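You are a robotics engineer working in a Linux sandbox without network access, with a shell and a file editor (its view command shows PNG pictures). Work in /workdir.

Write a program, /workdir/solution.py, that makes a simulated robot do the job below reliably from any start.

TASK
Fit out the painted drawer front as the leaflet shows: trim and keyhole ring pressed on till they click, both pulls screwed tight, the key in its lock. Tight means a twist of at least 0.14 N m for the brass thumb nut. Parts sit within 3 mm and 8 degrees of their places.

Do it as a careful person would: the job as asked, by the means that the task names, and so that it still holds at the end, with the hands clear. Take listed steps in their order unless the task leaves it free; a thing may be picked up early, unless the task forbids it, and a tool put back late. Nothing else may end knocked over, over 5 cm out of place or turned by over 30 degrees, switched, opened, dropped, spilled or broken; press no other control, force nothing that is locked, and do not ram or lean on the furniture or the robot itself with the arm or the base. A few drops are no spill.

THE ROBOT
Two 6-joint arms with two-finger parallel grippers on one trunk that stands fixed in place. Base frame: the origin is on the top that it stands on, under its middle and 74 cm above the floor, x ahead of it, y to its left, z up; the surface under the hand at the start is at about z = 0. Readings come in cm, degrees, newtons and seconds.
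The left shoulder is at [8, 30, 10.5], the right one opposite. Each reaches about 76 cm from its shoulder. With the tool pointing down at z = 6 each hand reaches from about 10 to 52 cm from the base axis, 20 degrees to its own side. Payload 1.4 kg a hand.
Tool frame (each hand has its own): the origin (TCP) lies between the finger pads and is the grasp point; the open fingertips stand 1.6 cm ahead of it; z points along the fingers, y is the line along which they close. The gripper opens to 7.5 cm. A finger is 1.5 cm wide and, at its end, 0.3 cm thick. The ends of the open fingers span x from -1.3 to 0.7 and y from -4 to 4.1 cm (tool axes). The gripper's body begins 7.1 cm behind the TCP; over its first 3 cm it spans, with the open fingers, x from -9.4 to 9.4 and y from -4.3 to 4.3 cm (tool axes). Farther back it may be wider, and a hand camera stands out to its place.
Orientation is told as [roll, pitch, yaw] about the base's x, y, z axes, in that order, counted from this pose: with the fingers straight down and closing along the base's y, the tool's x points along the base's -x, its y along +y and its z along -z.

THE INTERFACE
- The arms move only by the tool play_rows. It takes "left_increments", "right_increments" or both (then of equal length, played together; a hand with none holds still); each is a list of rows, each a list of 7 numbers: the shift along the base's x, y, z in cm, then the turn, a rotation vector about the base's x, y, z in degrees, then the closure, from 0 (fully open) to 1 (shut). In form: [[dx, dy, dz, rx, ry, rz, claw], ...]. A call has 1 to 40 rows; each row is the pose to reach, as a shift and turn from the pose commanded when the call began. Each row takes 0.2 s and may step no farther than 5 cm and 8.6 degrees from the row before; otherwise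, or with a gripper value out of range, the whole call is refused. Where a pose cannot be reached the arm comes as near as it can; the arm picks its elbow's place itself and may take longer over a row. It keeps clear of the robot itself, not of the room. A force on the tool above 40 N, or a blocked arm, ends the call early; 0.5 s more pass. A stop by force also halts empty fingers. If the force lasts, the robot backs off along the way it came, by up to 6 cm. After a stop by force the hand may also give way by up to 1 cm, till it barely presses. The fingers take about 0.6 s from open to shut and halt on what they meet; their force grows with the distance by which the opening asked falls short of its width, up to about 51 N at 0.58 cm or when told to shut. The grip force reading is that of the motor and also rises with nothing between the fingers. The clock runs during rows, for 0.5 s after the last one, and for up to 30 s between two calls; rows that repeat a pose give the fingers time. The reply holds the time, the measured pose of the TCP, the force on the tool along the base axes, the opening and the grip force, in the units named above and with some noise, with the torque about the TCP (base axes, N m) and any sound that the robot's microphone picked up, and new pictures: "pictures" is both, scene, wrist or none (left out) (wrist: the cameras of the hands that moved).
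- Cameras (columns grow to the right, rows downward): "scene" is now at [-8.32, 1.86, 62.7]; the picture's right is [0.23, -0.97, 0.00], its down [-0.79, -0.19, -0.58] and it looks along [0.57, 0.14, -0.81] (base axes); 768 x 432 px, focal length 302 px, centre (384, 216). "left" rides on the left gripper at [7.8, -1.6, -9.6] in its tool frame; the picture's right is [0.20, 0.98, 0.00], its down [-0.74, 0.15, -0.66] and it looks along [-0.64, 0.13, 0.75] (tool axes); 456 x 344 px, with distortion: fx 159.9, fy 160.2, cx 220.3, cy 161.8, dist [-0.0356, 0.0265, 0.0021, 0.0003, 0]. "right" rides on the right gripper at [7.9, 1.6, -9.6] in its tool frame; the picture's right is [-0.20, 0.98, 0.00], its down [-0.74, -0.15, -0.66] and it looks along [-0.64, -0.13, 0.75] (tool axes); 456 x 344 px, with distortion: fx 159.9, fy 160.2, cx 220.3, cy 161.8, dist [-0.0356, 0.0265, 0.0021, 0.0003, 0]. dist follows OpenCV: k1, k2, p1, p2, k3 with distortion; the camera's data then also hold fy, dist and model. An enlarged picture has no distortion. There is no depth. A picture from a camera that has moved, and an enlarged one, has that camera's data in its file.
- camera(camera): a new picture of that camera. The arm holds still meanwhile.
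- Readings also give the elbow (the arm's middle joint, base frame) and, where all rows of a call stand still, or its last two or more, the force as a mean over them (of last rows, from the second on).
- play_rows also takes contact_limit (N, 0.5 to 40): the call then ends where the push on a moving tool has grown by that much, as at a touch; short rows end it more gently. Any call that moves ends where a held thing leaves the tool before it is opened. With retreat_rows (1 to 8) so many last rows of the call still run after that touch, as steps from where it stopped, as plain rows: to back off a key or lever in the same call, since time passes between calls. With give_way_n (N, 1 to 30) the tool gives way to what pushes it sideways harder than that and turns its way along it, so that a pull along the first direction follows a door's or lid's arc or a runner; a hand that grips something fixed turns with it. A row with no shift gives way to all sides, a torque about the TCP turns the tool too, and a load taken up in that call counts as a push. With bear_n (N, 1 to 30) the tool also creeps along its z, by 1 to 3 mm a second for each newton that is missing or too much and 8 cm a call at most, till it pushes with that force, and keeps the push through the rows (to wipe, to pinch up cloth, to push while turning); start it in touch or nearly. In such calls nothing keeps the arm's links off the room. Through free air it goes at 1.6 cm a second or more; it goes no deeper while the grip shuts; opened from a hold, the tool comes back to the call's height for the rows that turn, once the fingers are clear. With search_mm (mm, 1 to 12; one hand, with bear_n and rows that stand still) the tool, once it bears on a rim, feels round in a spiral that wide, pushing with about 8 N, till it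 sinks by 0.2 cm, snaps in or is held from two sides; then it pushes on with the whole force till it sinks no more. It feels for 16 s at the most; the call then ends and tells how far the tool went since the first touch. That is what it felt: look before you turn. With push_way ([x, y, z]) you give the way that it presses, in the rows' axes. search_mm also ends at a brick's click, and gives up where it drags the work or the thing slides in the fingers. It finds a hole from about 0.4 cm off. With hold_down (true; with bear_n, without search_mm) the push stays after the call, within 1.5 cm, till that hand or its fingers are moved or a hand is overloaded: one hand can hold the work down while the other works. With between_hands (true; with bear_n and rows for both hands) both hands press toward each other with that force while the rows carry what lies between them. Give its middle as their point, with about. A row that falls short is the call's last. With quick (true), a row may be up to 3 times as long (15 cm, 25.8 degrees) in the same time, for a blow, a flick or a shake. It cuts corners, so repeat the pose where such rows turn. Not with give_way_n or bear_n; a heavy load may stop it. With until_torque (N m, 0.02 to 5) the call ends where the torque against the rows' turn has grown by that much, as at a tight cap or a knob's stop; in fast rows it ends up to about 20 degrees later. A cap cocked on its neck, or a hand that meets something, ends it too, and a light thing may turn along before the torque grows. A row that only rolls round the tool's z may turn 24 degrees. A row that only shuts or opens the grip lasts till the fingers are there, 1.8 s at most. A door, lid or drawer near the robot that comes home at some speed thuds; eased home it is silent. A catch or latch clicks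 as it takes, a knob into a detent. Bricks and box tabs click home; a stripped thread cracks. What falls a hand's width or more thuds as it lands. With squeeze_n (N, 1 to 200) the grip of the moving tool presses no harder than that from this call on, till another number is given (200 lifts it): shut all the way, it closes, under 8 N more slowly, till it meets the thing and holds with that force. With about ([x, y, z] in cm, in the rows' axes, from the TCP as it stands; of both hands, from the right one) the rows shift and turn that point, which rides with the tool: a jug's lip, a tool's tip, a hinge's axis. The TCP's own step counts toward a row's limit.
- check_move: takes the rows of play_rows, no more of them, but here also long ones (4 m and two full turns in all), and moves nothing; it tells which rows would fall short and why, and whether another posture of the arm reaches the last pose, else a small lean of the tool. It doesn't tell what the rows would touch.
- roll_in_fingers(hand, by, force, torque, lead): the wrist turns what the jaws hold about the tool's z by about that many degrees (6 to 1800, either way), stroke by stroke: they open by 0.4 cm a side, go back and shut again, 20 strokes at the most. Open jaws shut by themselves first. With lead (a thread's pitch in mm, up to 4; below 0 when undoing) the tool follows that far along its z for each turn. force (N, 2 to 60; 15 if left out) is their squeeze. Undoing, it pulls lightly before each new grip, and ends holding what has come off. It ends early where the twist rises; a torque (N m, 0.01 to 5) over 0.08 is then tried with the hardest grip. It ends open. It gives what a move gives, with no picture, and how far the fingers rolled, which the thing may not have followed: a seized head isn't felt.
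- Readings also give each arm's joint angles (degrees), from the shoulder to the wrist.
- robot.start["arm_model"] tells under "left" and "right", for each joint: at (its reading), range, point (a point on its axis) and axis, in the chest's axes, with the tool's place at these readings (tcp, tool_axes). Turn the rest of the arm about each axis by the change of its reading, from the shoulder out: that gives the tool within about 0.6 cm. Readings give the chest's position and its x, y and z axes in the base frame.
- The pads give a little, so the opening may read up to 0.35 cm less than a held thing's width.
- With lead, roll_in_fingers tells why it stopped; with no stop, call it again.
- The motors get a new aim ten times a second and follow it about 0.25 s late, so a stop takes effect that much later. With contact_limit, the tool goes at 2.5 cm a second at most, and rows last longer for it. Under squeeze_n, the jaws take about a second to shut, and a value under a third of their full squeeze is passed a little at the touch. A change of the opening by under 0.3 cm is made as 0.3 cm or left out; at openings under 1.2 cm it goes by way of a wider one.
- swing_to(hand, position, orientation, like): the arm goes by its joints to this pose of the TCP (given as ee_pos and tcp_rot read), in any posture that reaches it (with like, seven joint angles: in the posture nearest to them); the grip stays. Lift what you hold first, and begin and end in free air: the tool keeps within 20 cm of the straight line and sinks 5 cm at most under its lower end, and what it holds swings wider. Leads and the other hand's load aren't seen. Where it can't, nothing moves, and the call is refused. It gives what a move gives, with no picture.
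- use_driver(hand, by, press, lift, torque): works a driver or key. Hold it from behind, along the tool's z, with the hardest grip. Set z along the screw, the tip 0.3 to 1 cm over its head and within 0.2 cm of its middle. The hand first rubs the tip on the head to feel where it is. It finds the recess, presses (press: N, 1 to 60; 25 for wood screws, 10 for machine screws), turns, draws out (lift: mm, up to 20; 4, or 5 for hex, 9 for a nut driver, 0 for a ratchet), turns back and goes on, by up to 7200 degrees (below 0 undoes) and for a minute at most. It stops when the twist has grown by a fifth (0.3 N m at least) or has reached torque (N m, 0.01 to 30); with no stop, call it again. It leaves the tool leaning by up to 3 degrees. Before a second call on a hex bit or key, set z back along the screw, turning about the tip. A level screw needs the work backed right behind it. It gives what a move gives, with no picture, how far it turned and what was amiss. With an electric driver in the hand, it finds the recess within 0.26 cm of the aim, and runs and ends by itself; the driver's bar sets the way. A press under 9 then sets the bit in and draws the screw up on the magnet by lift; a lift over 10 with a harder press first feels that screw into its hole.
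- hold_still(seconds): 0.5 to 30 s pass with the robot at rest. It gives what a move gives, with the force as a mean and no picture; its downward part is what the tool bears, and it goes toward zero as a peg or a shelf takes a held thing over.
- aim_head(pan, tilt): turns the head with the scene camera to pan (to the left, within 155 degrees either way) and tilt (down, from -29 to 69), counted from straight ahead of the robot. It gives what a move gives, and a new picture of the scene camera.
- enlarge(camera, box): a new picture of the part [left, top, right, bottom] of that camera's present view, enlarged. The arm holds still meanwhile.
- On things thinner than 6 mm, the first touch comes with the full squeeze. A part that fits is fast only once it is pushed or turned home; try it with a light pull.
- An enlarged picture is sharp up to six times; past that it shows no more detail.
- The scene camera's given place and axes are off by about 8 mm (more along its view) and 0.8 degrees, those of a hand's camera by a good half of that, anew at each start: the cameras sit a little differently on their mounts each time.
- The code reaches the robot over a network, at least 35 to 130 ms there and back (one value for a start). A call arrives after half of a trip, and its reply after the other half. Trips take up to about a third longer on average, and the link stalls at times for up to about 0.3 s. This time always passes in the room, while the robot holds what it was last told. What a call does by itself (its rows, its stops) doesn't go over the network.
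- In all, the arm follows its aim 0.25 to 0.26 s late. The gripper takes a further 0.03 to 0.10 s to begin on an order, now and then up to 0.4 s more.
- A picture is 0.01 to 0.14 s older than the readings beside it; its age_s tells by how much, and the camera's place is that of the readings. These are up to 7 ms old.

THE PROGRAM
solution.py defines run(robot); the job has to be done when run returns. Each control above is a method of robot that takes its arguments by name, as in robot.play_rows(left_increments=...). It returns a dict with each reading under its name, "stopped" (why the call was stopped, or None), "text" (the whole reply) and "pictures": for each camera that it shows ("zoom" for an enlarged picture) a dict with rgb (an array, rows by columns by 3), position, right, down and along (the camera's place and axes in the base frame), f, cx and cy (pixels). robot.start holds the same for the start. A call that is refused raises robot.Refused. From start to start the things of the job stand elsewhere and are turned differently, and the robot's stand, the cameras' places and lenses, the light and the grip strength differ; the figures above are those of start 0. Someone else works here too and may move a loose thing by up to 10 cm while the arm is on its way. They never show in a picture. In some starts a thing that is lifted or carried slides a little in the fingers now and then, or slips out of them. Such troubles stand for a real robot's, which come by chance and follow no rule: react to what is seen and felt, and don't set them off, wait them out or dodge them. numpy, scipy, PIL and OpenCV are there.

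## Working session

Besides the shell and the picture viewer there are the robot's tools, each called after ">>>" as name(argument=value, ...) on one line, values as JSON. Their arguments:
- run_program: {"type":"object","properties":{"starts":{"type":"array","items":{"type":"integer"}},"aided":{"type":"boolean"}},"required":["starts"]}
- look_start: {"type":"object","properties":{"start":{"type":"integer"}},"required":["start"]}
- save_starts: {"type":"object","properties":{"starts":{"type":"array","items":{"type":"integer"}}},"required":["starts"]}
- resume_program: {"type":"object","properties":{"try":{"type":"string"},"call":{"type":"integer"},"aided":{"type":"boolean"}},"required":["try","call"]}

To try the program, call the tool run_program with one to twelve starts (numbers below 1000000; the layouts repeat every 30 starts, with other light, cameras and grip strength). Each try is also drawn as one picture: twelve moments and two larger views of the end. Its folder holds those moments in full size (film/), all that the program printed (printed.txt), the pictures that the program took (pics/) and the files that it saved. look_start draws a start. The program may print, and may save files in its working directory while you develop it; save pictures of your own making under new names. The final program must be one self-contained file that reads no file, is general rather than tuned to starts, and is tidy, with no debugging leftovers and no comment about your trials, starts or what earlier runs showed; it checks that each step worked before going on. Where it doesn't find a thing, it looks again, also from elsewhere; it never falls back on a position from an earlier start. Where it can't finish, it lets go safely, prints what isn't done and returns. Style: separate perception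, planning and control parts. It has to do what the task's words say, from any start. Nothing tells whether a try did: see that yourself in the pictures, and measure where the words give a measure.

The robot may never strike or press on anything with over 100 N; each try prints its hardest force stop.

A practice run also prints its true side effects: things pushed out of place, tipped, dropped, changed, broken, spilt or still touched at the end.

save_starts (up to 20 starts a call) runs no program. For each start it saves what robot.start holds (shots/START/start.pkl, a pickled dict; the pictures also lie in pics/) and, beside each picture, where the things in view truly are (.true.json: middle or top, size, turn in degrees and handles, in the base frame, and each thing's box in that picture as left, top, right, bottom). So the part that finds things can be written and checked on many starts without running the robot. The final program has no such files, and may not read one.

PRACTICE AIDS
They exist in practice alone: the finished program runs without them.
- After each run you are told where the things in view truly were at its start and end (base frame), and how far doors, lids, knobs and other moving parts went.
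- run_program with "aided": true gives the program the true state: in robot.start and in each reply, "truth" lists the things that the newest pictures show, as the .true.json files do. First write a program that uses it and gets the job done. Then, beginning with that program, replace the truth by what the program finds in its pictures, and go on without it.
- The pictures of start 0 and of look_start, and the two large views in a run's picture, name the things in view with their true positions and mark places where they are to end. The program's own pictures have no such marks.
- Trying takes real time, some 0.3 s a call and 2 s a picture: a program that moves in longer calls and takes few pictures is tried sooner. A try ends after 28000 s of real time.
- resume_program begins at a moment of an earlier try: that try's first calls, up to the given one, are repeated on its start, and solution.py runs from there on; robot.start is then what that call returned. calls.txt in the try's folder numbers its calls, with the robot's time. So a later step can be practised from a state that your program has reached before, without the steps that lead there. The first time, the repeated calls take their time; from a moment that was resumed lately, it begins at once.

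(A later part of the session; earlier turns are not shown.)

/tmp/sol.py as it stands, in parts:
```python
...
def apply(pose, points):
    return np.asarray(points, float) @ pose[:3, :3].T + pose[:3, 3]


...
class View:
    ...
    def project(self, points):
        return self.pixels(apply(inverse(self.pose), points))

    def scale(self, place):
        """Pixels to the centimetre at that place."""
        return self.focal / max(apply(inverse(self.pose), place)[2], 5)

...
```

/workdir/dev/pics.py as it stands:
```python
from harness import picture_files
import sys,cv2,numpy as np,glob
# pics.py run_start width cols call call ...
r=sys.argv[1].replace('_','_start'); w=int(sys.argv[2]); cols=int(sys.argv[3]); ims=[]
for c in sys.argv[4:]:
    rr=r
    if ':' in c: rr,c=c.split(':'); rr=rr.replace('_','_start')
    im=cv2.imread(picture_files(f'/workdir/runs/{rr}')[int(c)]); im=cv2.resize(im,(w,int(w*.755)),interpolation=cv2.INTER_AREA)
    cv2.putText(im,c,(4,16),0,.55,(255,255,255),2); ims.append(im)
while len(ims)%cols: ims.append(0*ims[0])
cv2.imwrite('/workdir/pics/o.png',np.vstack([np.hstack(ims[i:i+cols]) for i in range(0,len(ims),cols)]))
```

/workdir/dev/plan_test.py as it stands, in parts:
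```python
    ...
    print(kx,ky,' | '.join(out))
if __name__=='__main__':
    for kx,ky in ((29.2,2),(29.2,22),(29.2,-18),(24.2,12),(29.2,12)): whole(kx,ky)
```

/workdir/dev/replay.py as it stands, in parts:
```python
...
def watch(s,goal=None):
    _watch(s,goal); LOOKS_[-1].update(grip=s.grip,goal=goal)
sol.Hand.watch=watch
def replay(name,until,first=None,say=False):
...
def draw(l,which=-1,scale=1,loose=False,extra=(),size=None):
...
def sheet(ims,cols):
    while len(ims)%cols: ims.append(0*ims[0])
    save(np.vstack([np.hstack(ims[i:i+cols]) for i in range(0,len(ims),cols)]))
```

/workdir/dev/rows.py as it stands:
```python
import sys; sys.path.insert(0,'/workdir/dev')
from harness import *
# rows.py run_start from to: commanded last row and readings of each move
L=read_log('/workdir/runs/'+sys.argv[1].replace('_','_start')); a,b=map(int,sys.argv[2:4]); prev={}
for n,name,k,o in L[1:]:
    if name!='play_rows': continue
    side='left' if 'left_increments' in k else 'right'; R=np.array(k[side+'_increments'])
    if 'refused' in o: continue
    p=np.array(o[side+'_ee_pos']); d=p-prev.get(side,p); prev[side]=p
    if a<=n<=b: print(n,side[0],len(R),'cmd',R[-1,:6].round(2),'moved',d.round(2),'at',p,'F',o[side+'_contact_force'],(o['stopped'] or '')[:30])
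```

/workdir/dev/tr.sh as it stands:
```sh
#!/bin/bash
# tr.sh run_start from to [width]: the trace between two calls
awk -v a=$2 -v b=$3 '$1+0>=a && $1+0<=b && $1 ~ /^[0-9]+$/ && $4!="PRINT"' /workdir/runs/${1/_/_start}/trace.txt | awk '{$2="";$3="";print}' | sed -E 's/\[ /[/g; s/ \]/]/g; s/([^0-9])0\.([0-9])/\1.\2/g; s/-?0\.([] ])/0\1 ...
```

```bash
cd /workdir && kt(){ n=$(grep "===== key " runs/021_start$1/trace.txt | head -1 | awk '{print $1}'); dev/tr.sh 021_$1 $n $((n+$2)) 190 | sed -E 's/loc\[[^]]*\] //; s/ M\[[^]]*\]//; s/ gap[^ ]* g[^ ]*//; s/dH \[0 0 0 0 0 0\] //' | grep -v "travel\|plan\|survey"; }; echo == 12; kt 12 90 | head -32; echo == 5; kt 5 100 | head -48
```

```text
== 12
544 measure m.91 -> keyhole ring [.4 0 .02] y-45 t0 q.95 d [0 0 .02 -.22 -.21 -.05]
544 ===== key cpu 87 rss 238
548 measure m.91 -> key [20.22 -38.39 -1.81] y-1 t1 q.60 d [-.08 .11 .19 -.76 1.1 -1.29]
551 measure m.85 -> key [20.23 -38.45 -1.88] y-2 t1 q.45 d [0 -.06 -.07 .24 -.24 -.67]
552 descend True miss [.03 0 -.04] F[1.2 -.4 .4] s[0 0 0]
553 set_gap .00 [20.52 -38.26 3.01] y-91 l8 F[-.3 -.1 .1] s[-.17 .03 .07]
556 watch m.93 dH [.02 -.11 -.01 .22 .04 -.31] m.92/.00/.00
559 watch m.94 dH [0 0 .02 .37 -.13 .02] m.58/.57/.00 err [-.27 -.39 3.88 -.56 -.16 -.4]
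562 watch m.94 dH [0 0 0 -.39 .03 0] m.61/.68/.00 err [-.03 .15 2.64 .05 -.33 .21]
565 watch m.94 dH [-.02 .01 0 .14 .09 .06] m.53/.62/.00 err [-.04 .15 2.52 .24 -.12 .3]
568 watch m.94 dH [.01 -.01 0 -.25 -.01 .06] m.51/.51/.00 err [-.03 -.07 2.22 -.28 .06 .21]
569 sink [-.06 -.19 1.4 -.35 .11 .16] F[-1.2 .3 1.] s[0 .04 -.01]
570 wriggle [.05 -.01 -.84 .02 -.01 -.02] F[-1.3 -1.8 -.5] s[-.02 .03 .23]
572 watch m.95 dH [0 -.03 .01 -.02 -.01 -.05] m.45/.47/.00 err [.02 -.15 .57 -.41 .09 .11]
578 press 22 clicked False [-.05 -.18 -.27] F[-1.6 -1.4 20.7] s[.1 .13 -4.23]
580 set_gap 1.25 [.33 -.45 3.9] y90 l8 F[-.6 -.2 -.8] s[.06 -.05 .01]
583 measure m.87 -> key [.49 -.13 -1.13] y180 t3 q.50 d [.09 -.13 .07 .29 -3.26 -.27]
== 5
161 measure m.90 -> keyhole ring [.4 -.01 .01] y-74 t0 q.93 d [0 -.01 .01 -.21 .08 1.19]
161 ===== key cpu 20 rss 228
165 measure m.85 -> key [20.37 -38.51 -2.03] y-1 t0 q.66 d [.07 -.01 -.03 .04 -.13 -.96]
168 measure m.83 -> key [20.38 -38.5 -2.07] y-1 t0 q.59 d [.01 .01 -.04 -.06 -.05 -.05]
170 descend True miss [-.03 -.09 .11] F[.7 -.2 .5] s[0 0 0]
171 set_gap .00 [20.3 -38.53 2.85] y89 l15 F[.8 0 .3] s[.04 -.01 .14]
174 watch m.83 dH [.03 .36 .22 5.02 -.79 -.08] m.42/.69/.00
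177 watch m.91 dH [-.01 .02 -.01 .07 .09 .01] m.88/.00/.00 err [.47 .63 3.51 .6 .07 -.07]
180 watch m.89 dH [-.16 -.1 -.26 3.14 -.69 -.52] m.23/.55/.00 err [-.4 -.16 2.33 3.26 -.48 -.68]
183 watch m.89 m.07/.31/.39 err [.01 -.03 2.45 .09 -.28 -.2]
186 watch m.89 m.06/.26/.40 err [.01 -.01 2.37 -.02 -.13 .01]
189 watch m.89 m.06/.28/.40 err [-.04 -.04 2.26 -.09 -.04 .07]
192 watch m.89 m.05/.30/.39 err [.05 .06 2.47 -.18 .05 .06]
195 watch m.89 m.04/.28/.40 err [.01 0 2.21 -.12 .08 .05]
196 sink [-.09 -.02 1.91 0 .01 .06] F[-.9 .9 5.8] s[.04 -.05 -.49]
197 wriggle [-.05 -.09 -.01 .3 -.72 .25] F[-.4 1.5 6.3] s[.09 .04 -1.07]
199 watch m.88 m.07/.27/.45 err [.01 0 1.95 .31 -.82 .39]
199 heed [0 0 0 0 0 0]
203 watch m.91 m.05/.10/.31 err [.18 .11 2.32 -.39 .03 .17]
206 watch m.90 m.07/.24/.29 err [0 -.09 2.27 -.4 .32 -.16]
209 watch m.90 m.06/.28/.41 err [-.06 0 2.29 .46 .11 -.19]
212 watch m.90 m.07/.27/.36 err [-.04 -.01 2.36 .31 -.05 -.18]
215 watch m.90 m.06/.28/.40 err [0 .03 2.34 .1 .17 -.24]
218 watch m.90 m.07/.29/.36 err [0 .04 2.34 .03 .01 .03]
219 sink [-.1 -.01 1.95 .09 -.09 .07] F[1.5 1.3 4.2] s[.03 -.02 -.52]
220 wriggle [-.03 -.09 -.03 .19 -.89 .34] F[-.9 .8 5.7] s[.06 .07 -1.09]
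222 watch m.88 m.06/.27/.41 err [0 .03 1.95 .26 -1.03 .58]
222 heed [0 0 0 0 0 0]
226 watch m.90 m.08/.10/.34 err [.3 .16 2.18 -.5 .55 -.1]
229 watch m.91 m.06/.16/.24 err [.1 -.03 2.19 -.21 .32 -.11]
232 watch m.91 m.04/.19/.30 err [.14 -.01 2.35 .07 .12 -.05]
235 watch m.90 m.05/.15/.25 err [.13 0 2.35 .07 .09 -.04]
238 watch m.90 m.04/.12/.29 err [.15 0 2.38 .11 .05 -.08]
241 watch m.90 m.04/.15/.27 err [.1 -.01 2.29 0 -.17 .19]
242 sink [.09 -.02 1.95 .26 -.39 .23] F[.9 1.6 4.] s[-.02 -.04 -.55]
243 wriggle [-.03 -.1 -.01 .3 -.72 .35] F[-.7 -.5 6.1] s[.01 .06 -1.14]
245 watch m.90 m.05/.15/.24 err [.18 -.01 1.97 .58 -1.2 .7]
245 heed [0 0 0 0 0 0]
249 watch m.90 m.04/.31/.40 err [.04 .05 2.16 -.66 .51 -.17]
252 watch m.89 m.07/.33/.39 err [-.06 .11 2.15 -.43 .23 -.07]
255 watch m.90 m.38/.43/.44 err [-.25 .07 2.31 .1 .23 -.15]
258 watch m.89 m.08/.32/.34 err [-.14 .21 2.51 .27 0 -.14]
261 watch m.90 m.08/.32/.41 err [-.19 .16 2.28 .3 .01 .08]
```

```bash
cd /workdir && cat > dev/t.py <<'EOF'
from replay import *
j,L=replay('021_5',200,161)
def crop(l,k=3):
    v=l['views'][-1]; T=l['tool']@l['grip']; c=v.project(apply(T,(0,0,2.2))); im=draw(l,-1,k)
    r=int(3.2*v.scale(apply(T,(0,0,2.2)))*k); x,y=(c*k).astype(int)
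    im=cv2.copyMakeBorder(im,r,r,r,r,0)[y:y+2*r,x+r//3:x+2*r-r//3]; im=cv2.resize(im,(300,450),interpolation=cv2.INTER_AREA); cv2.putText(im,str(l['n']),(4,16),0,.55,(255,255,255),2); return im
if __name__=='__main__':
    ims=[crop(L[n]) for n in (174,177,180,199)]
    sheet(ims,4)
EOF
sed -i 's/_watch(s,goal); LOOKS_\[-1\].update(grip=s.grip,goal=goal)/r=_watch(s,goal); LOOKS_[-1].update(grip=s.grip,goal=goal); return r/' dev/replay.py; cd dev && python3 t.py; cp -r ../src ../src_021
```

```text
(no output)
```

View /workdir/pics/o.png

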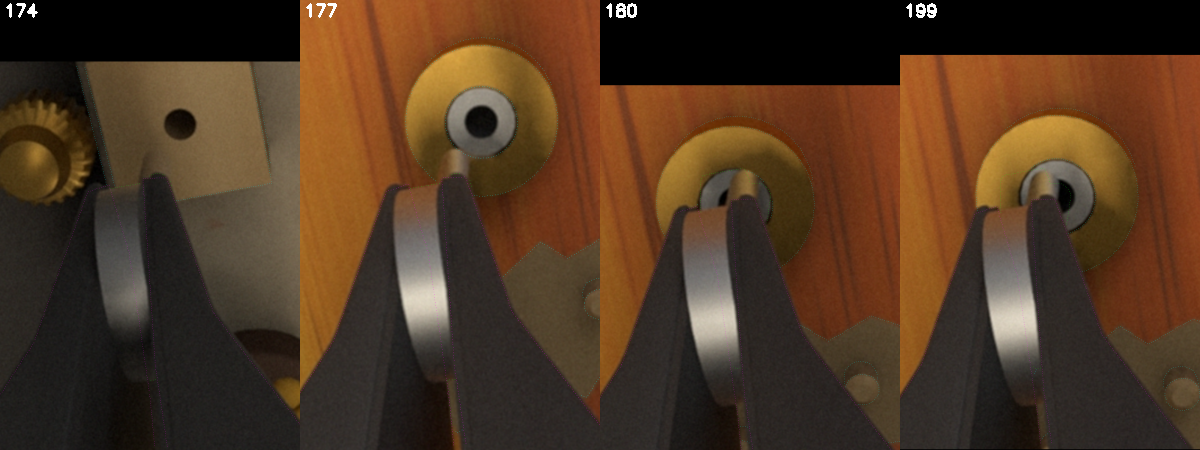

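```bash
cd /workdir && kt(){ n=$(grep "===== key " runs/021_start$1/trace.txt | head -1 | awk '{print $1}'); dev/tr.sh 021_$1 $2 $3 190 | sed -E 's/loc\[[^]]*\] //; s/ M\[[^]]*\]//; s/ gap[^ ]* g[^ ]*//; s/dH \[0 0 0 0 0 0\] //' | grep -v "travel\|survey"; }; grep "===== key " runs/021_start4/trace.txt; kt 4 100 132 | head -20; kt 4 222 250; sed -n 1,50p src/p30*.py
```

```text
 104    113   225 ===== key cpu 16 rss 212
101 HEARD snap
101 set_gap 3.38 [.52 -.05 1.58] y-14 l16 F[-.1 0 .6] s[.01 .01 .02]
104 measure m.92 -> keyhole ring [.38 0 .02] y-15 t0 q.86 d [-.02 0 .02 -.02 -.22 -.28]
104 ===== key cpu 16 rss 212
104 plan key [20.3 -38.5 -2.] y0 t0 q1.00 right cost 9.6 take [20.3 -38.75 2.85] y90 l38 -> seat [.4 0 -1.2] y0 t0 [.4 -.25 3.65] y90 l38 1.6s
107 calibrate right [7.36 1.79 -9.14] m.85
108 look m.94
111 measure m.79 -> key [20.28 -38.52 -1.96] y1 t0 q.75 d [-.02 -.02 .04 -.21 .37 .88]
111 plan key [20.28 -38.52 -1.96] y1 t0 q.75 right cost 7.6 take [20.31 -38.76 2.89] y91 l37 -> seat [.4 0 -1.2] y0 t0 [.4 -.25 3.65] y90 l38 .0s
114 measure m.68/.71 -> key [20.29 -38.56 -1.96] y1 t0 q.77 d [.01 -.04 0 .52 -.14 -.32]
115 descend True miss [-.07 0 -.1] F[.1 1.1 -.2] s[0 0 0]
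116 set_gap .00 [20.22 -38.81 2.83] y90 l38 F[.5 -.2 -.8] s[.01 -.03 -.04]
119 watch m.73 dH [-.01 .12 .04 .67 -.28 -.06] m.80/.80/.00
122 watch m.92 dH [-.01 .01 -.01 -.04 .21 0] m.81/.00/.00 err [-.05 -.66 3.86 -1.22 -.3 .26]
125 watch m.77 dH [-.01 -.06 -.03 -.07 .31 .02] m.60/.65/.00 err [.09 .1 2.01 -.26 .09 -.44]
128 watch m.91 dH [0 -.04 -.12 -.16 -.01 0] m.60/.60/.00 err [.02 -.22 1.89 -.66 .1 -.15]
131 watch m.91 dH [.01 .12 .14 .58 -.23 0] m.79/.79/.00 err [.04 .11 2.53 .69 -.22 .01]
224 watch m.92 dH [.01 .13 .1 1.01 0 0] m.57/.56/.00 err [-.09 -.12 1.37 -.01 .6 0]
225 sink [-.14 0 1.42 -.01 .47 -.02] F[.5 1.6 .3] s[0 0 .03]
226 wriggle [.04 .02 -.09 .64 -.41 .15] F[.3 -.8 -.1] s[-.05 -.03 -.48]
228 watch m.92 dH [0 -.04 -.08 -.15 0 -.01] m.53/.59/.00 err [-.03 -.08 1.23 .48 .09 .18]
237 press 22 clicked False [-.11 .13 -.7] F[-3.1 -11.7 18.2] s[.1 -.16 -7.36]
239 set_gap 1.25 [.21 -.05 3.95] y90 l37 F[-1.1 -1.2 0] s[0 -.06 .22]
242 measure m.90 -> key [.45 .43 -1.13] y-1 t4 q.60 d [.05 .43 .07 2.3 2.82 -.89]
242 SETBACK the key doesn't sit in its place
242 BACK OFF right F[-2.5 -4.3 -2.4] s[-.06 .07 .03]
243 set_gap 2.24 [.16 -.16 7.26] y90 l37 F[-.3 .4 .2] s[-.01 0 .18]
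244 plan key [.45 .43 -1.13] y-1 t4 q1.00 left cost 3.2 take [.69 .18 3.81] y89 l4 -> seat [.4 0 -1.2] y180 t0 [.4 .05 3.75] y-90 l0 .1s
248 measure m.94 -> key [.18 .3 -1.05] y1 t6 q.70 d [-.27 -.13 .08 .23 2.32 1.98]
248 plan key [.18 .3 -1.05] y1 t6 q.70 left cost 2.3 take [.63 .05 3.87] y91 l6 -> seat [.4 0 -1.2] y180 t0 [.4 .05 3.75] y-90 l0 .1s

# ======================================================================================
# Perception: fitting the models to pictures
# ======================================================================================

COLOURS = {
    "table": (80, 74, 68), "sheet": (175, 160, 130), "ply_edge": (110, 95, 65), "block": (180, 148, 98),
    "block_side": (135, 105, 65), "paint": (210, 120, 42), "paint_side": (115, 55, 28),
    "bare": (172, 142, 92), "peg": (125, 95, 58), "peg_top": (190, 152, 102), "steel": (150, 146, 140),
    "barrel": (150, 85, 35), "bright_steel": (185, 185, 185), "hole": (25, 18, 12),
    "walnut": (88, 62, 48), "walnut_side": (55, 36, 28), "gold": (215, 158, 48), "orange": (215, 100, 35),
    "teal": (45, 128, 112), "teal_side": (28, 85, 72), "brass": (140, 100, 32), "brass_face": (150, 110, 36),
    "bore": (85, 60, 22), "key": (125, 118, 105), "key_face": (125, 112, 90), "finger": (45, 44, 42),
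    "paper": (190, 180, 165),
}
MATERIALS = list(COLOURS)
SHINY = ("brass", "brass_face", "bore", "steel", "key", "key_face", "barrel")
GROUNDS = ("table", "sheet", "block", "paint", "bare")
MIRROR_TINTS = {"brass": (0.25, 0.75, -0.2)}
NEAR_PLANE, EDGE_SPACING = 0.5, 2.7


def tones(rgb):
    """Two hue measures and a brightness; their differences hardly depend on the light."""
    logs = np.log(np.asarray(rgb, np.float32) + 8)
    red, green, blue = logs[..., 0], logs[..., 1], logs[..., 2]
    return np.stack([red - green, (red + green) / 2 - blue, 0.15 * red + 0.25 * green + 0.1 * blue], axis=-1)


def contrast(inner, outer):
    """The change of tones across an edge; zero where shine makes it unsure. Brass walls mirror the ground."""
    if inner in MIRROR_TINTS and outer in GROUNDS:
        return -np.array(MIRROR_TINTS[inner])
    change = tones(COLOURS[outer]) - tones(COLOURS[inner])
    return 0 * change if np.linalg.norm(change) < 0.45 and (inner in SHINY or outer in SHINY) else change


CONTRASTS = np.array([[contrast(inner, outer) for outer in MATERIALS] for inner in MATERIALS])


class View:
    """A picture without distortion, and the pose of its camera."""

    def __init__(self, rgb, focal, centre, pose):
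        self.rgb, self.focal, self.centre, self.pose = rgb, focal, np.asarray(centre, float), pose
        self.size = np.array(rgb.shape[1::-1])

    def smooth(self):
        return cv2.GaussianBlur(self.rgb.astype(np.float32), (0, 0), 0.7)
```

```bash
cd /workdir && dev/tr.sh 021_4 132 224 190 | sed -E 's/loc\[[^]]*\] //; s/ M\[[^]]*\]//; s/ gap[^ ]* g[^ ]*//; s/dH \[[^]]*\] //; s/(err \[[^ ]* [^ ]* [^ ]*) [^]]*\]/\1]/' | grep -v "travel\|survey" | cut -c1-90 | paste - - | head -24; python3 dev/rows.py 021_4 120 140 | cut -c1-120; python3 dev/pics.py 021_4 456 3 119 128 146 228 242 248
```

```text
134 watch m.91 m.78/.79/.00 err [-.07 .08 2.83]	137 watch m.91 m.63/.69/.00 err [-.1 0 2.06]
138 sink [-.05 .31 2.05 .47 .03 .11] F[.9 .9 3.4] s[-.05 -.16 -.6]	139 wriggle [-.08 -.05 -.01 .75 -.23 .04] F[.7 1.3 1.5] s[.03 -.13 -1.18]
141 watch m.91 m.68/.73/.00 err [.02 .2 2.03]	141 heed [0 0 0 0 0 0]
145 watch m.85 m.65/.72/.00 err [-.06 -.1 2.21]	148 watch m.91 m.71/.76/.00 err [.07 .07 2.38]
151 watch m.91 m.55/.64/.00 err [-.02 -.24 1.9]	154 watch m.90 m.66/.73/.00 err [.15 .14 2.42]
157 watch m.91 m.76/.78/.00 err [-.01 -.05 2.73]	158 sink [-.06 .04 2.09 .63 -.34 -.14] F[.9 -.1 2.9] s[.05 .03 -.61]
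159 wriggle [-.03 -.06 -.09 .64 -.17 -.09] F[-1.8 -3.9 1.7] s[.08 .08 -1.12]	161 watch m.91 m.57/.65/.00 err [-.04 -.2 1.89]
161 heed [0 0 0 0 0 0]	165 watch m.92 m.64/.74/.00 err [.12 -.03 2.07]
166 sink [.14 .23 2.1 .57 -.28 .17] F[.3 .8 3.4] s[.01 -.12 -.67]	167 wriggle [-.03 -.11 -.1 .63 -.01 -.08] F[-2.7 -4.4 0] s[.04 -.03 -1.17]
169 watch m.91 m.69/.76/.00 err [.19 .11 2.04]	169 heed [0 0 0 0 0 0]
173 watch m.91 m.67/.77/.00 err [.13 -.04 2.04]	176 watch m.92 m.66/.73/.00 err [-.06 -.01 2.15]
179 watch m.91 m.59/.66/.00 err [-.11 .08 2.02]	180 sink [-.1 .31 2.05 .57 -.44 .12] F[1.2 1.1 3.] s[-.02 -.11 -.59]
181 wriggle [-.04 -.09 -.04 .66 -.4 -.06] F[-.7 -1.9 .8] s[.01 -.03 -1.14]	183 watch m.92 m.61/.70/.00 err [-.05 .22 2.04]
183 heed [0 0 0 0 0 0]	187 watch m.92 m.56/.60/.00 err [-.16 -.29 1.95]
190 watch m.92 m.59/.64/.00 err [.02 -.07 2.02]	193 watch m.91 m.65/.67/.00 err [-.03 -.23 2.34]
196 watch m.92 m.73/.78/.00 err [.1 -.03 2.49]	199 watch m.86 m.63/.68/.00 err [.16 -.36 2.01]
202 watch m.92 m.73/.75/.00 err [.23 -.05 2.6]	205 watch m.91 m.76/.80/.00 err [.13 -.13 2.44]
206 sink [.05 -.08 2.05 .88 -.43 -.25] F[.7 1.7 2.1] s[.04 .07 -.56]	207 wriggle [-.09 .01 -.15 .63 -.18 -.08] F[-.9 -3.2 1.] s[.12 .04 -1.01]
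209 watch m.91 m.57/.56/.00 err [.03 -.21 1.89]	209 heed [0 0 0 0 0 0]
213 watch m.91 m.72/.76/.00 err [.15 -.03 2.25]	216 watch m.91 m.73/.75/.00 err [.1 .18 2.05]
217 sink [.02 .3 2.08 .48 .07 .07] F[.2 .8 2.3] s[.02 .03 -.62]	218 wriggle [-.01 -.06 -.09 .43 -.28 -.24] F[-1.2 -5. -.4] s[.02 .08 -1.13]
220 watch m.92 m.68/.73/.00 err [.1 .16 2.05]	220 heed [0 0 0 0 0 0]
224 watch m.92 m.57/.56/.00 err [-.09 -.12 1.37]	
120 r 20 cmd [-20.03  38.62   1.63  -0.98   0.64  -0.59] moved [-20.2   38.47   2.12] at [29.6  21.5  11.89] F [1.1, 0.3
123 r 5 cmd [ 0.08  0.6  -1.47  1.24  0.29 -0.24] moved [ 0.3   0.66 -1.72] at [29.9  22.16 10.17] F [0.9, 2.3, 0.8] 
126 r 6 cmd [-0.09 -0.12  0.34  0.28 -0.11  0.43] moved [-0.08 -0.23 -0.1 ] at [29.82 21.93 10.07] F [-1.7, -2.9, -0.5] 
129 r 6 cmd [-0.02  0.16  0.47  0.67 -0.11  0.15] moved [-0.01  0.16  0.64] at [29.81 22.09 10.71] F [2.4, 4.8, 1.9] 
132 r 5 cmd [-0.03 -0.06 -0.19 -0.69  0.24 -0.  ] moved [-0.15  0.02  0.18] at [29.66 22.11 10.89] F [0.5, 0.8, 0.2] 
135 r 5 cmd [ 0.06 -0.06 -0.48 -0.13 -0.16 -0.14] moved [ 0.05 -0.03 -0.74] at [29.71 22.08 10.15] F [1.0, 1.6, 0.3] 
138 r 3 cmd [ 0.    0.   -0.66  0.    0.    0.  ] moved [ 0.05  0.16 -0.06] at [29.76 22.24 10.09] F [0.9, 0.9, 3.4] 
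139 r 12 cmd [ 0.   0.  -0.6  0.   0.   0. ] moved [-0.08 -0.03 -0.02] at [29.68 22.21 10.07] F [0.7, 1.3, 1.5] Traceback (most recent call last):
  File "/workdir/dev/pics.py", line 8, in <module>
    im=cv2.imread(picture_files(f'/workdir/runs/{rr}')[int(c)]); im=cv2.resize(im,(w,int(w*.755)),interpolation=cv2.INTER_AREA)
                  ~~~~~~~~~~~~~~~~~~~~~~~~~~~~~~~~~~~~^^^^^^^^
KeyError: 146
```

View /workdir/pics/o.png

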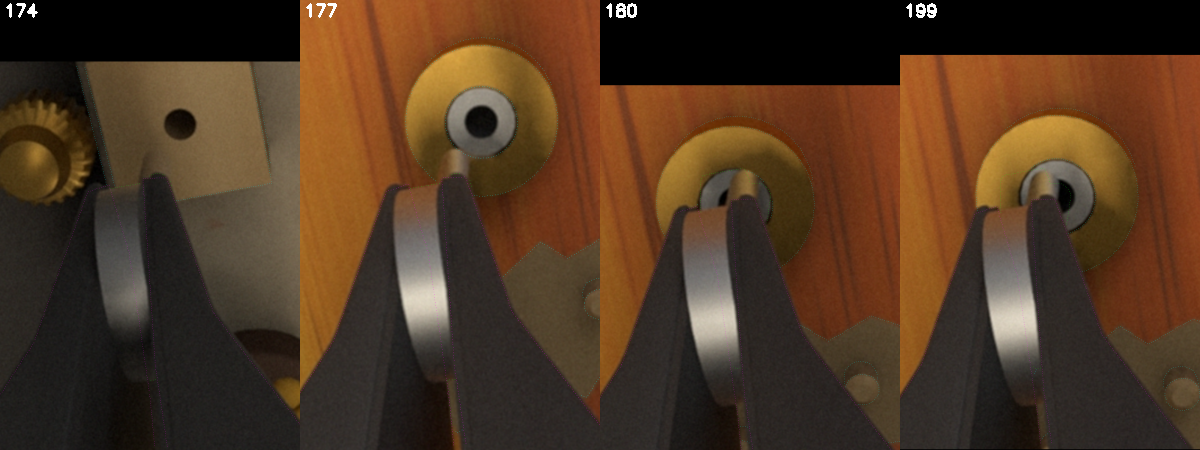

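```bash
cd /workdir && dev/tr.sh 021_12 40 84 200 | sed -E 's/loc\[[^]]*\] //; s/ M\[[^]]*\]//' | grep -v "survey" | head -22; echo; grep -hE "sink|FEEL|press [0-9]|=====|heed" runs/021_start*/trace.txt | awk '{print $4,($4=="====="?$5:"")}' | tr '\n' ' ' | sed 's/===== /\n/g' | sed -E 's/ +/ /g' | sort | uniq -c | sort -rn | cut -c1-150; python3 dev/pics.py 021_12 456 3 48 51 58
```

```text
40 measure m.95 -> short moulding [.02 22.09 -.02] y-90 t1 q.86 d [.02 -.01 -.02 -.61 -.2 .1]
40 ===== short moulding cpu 10 rss 217
40 plan short moulding [-12.16 -29.43 -3.38] y177 t1 q.71 right cost 26.3 aside -.48 take [-12.82 -32.35 -1.69] y-93 l1 -> seat [0 -22.1 0] y-90 t0 [2.95 -22.1 1.7] y-0 l0 .8s
41 travel left [-3.55 47.8 17.49] y47 l26 miss [.11 .16 -.07] 4s
42 travel right [1.4 -14.86 8.99] y20 l10 miss [-.14 -.31 .13] 4s
43 calibrate right [8.01 1.76 -8.49] m.77
44 look m.95
45 travel right [-10.78 -32.06 4.75] y-79 l2 miss [2. .33 1.42] 4s
47 measure m.91 -> short moulding [-12.17 -29.39 -3.43] y177 t0 q.89 d [-.01 .04 -.05 -.42 .71 -.16]
47 plan short moulding [-12.17 -29.39 -3.37] y177 t0 q.89 right cost 24.9 aside -.48 take [-12.74 -30.98 -1.25] y-93 l7 -> seat [0 -22.1 0] y-90 t0 [1.63 -22.1 2.11] y-0 l8 .7s
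48 travel right [-12.7 -31.04 3.71] y-93 l7 miss [.04 -.03 -.04] 2s
50 measure m.90 -> short moulding [-12.19 -29.38 -3.4] y177 t1 q.88 d [-.02 .01 -.02 .52 1.05 -.07]
50 plan short moulding [-12.19 -29.38 -3.37] y177 t1 q.88 right cost 24.1 aside -.48 take [-12.73 -30.99 -1.25] y-94 l8 -> seat [0 -22.1 0] y-90 t0 [1.63 -22.1 2.11] y-0 l8 .7s
53 measure m.90 -> short moulding [-12.19 -29.38 -3.39] y177 t2 q.88 d [0 .01 -.02 .08 .23 .02]
55 wriggle [.01 .29 -.05 .02 .24 -.19] F[-.2 -.7 -.5] gap2.95 g.1 s[.07 -.27 -4.87]
55 descend False miss [-.07 .25 4.74] F[-.2 -.7 -.5] gap2.95 g.1 s[.07 -.27 -4.77]
55 SETBACK the fingers have missed the short moulding
55 BACK OFF right F[-.2 -.7 -.5] gap2.95 g.1 s[.07 -.27 -4.77]
57 set_gap 3.95 [-12.89 -30.4 8.11] y-94 l7 F[-.1 -.7 -.2] gap3.95 g.1 s[.02 -.07 -.04]
58 search_near [-12.79 -30.74 0]
59 travel right [-3.69 -50.8 17.21] y-44 l23 miss [-.12 .23 .07] 3s
60 travel left [-13.14 -22.77 9.32] y-90 l40 miss [-.34 .2 .24] 8s

      7 short sink press 
      6 rosette sink press 
      4 bail sink press 
      4 back sink press 
      3 thumb sink 
      2 long sink press 
      2 keyhole sink press 
      2 keyhole sink FEEL heed sink press 
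      1 short 
      1 key sink press 
      1 key sink heed sink heed sink heed sink heed sink heed sink heed sink press sink heed sink heed sink heed sink heed sink heed sink heed sink he
      1 key sink heed sink heed sink heed sink heed sink heed sink heed sink heed 
      1 key sink heed 
      1 Traceback (most recent call last):
  File "/workdir/dev/pics.py", line 8, in <module>
    im=cv2.imread(picture_files(f'/workdir/runs/{rr}')[int(c)]); im=cv2.resize(im,(w,int(w*.755)),interpolation=cv2.INTER_AREA)
                  ~~~~~~~~~~~~~~~~~~~~~~~~~~~~~~~~~~~~^^^^^^^^
KeyError: 48
```

```bash
cd /workdir; wc -l src/p*.py
```

```text
    15 src/p00_head.py
   100 src/p10_geometry.py
    98 src/p20_shapes.py
   163 src/p25_kit.py
   105 src/p27_parts.py
   127 src/p28_bench.py
   310 src/p30_vision.py
   228 src/p35_finding.py
    90 src/p50_kinematics.py
    79 src/p55_errors.py
   289 src/p60_planning.py
   105 src/p65_link.py
   221 src/p70_arm.py
   403 src/p80_hand.py
   174 src/p90_job.py
  2507 total
```

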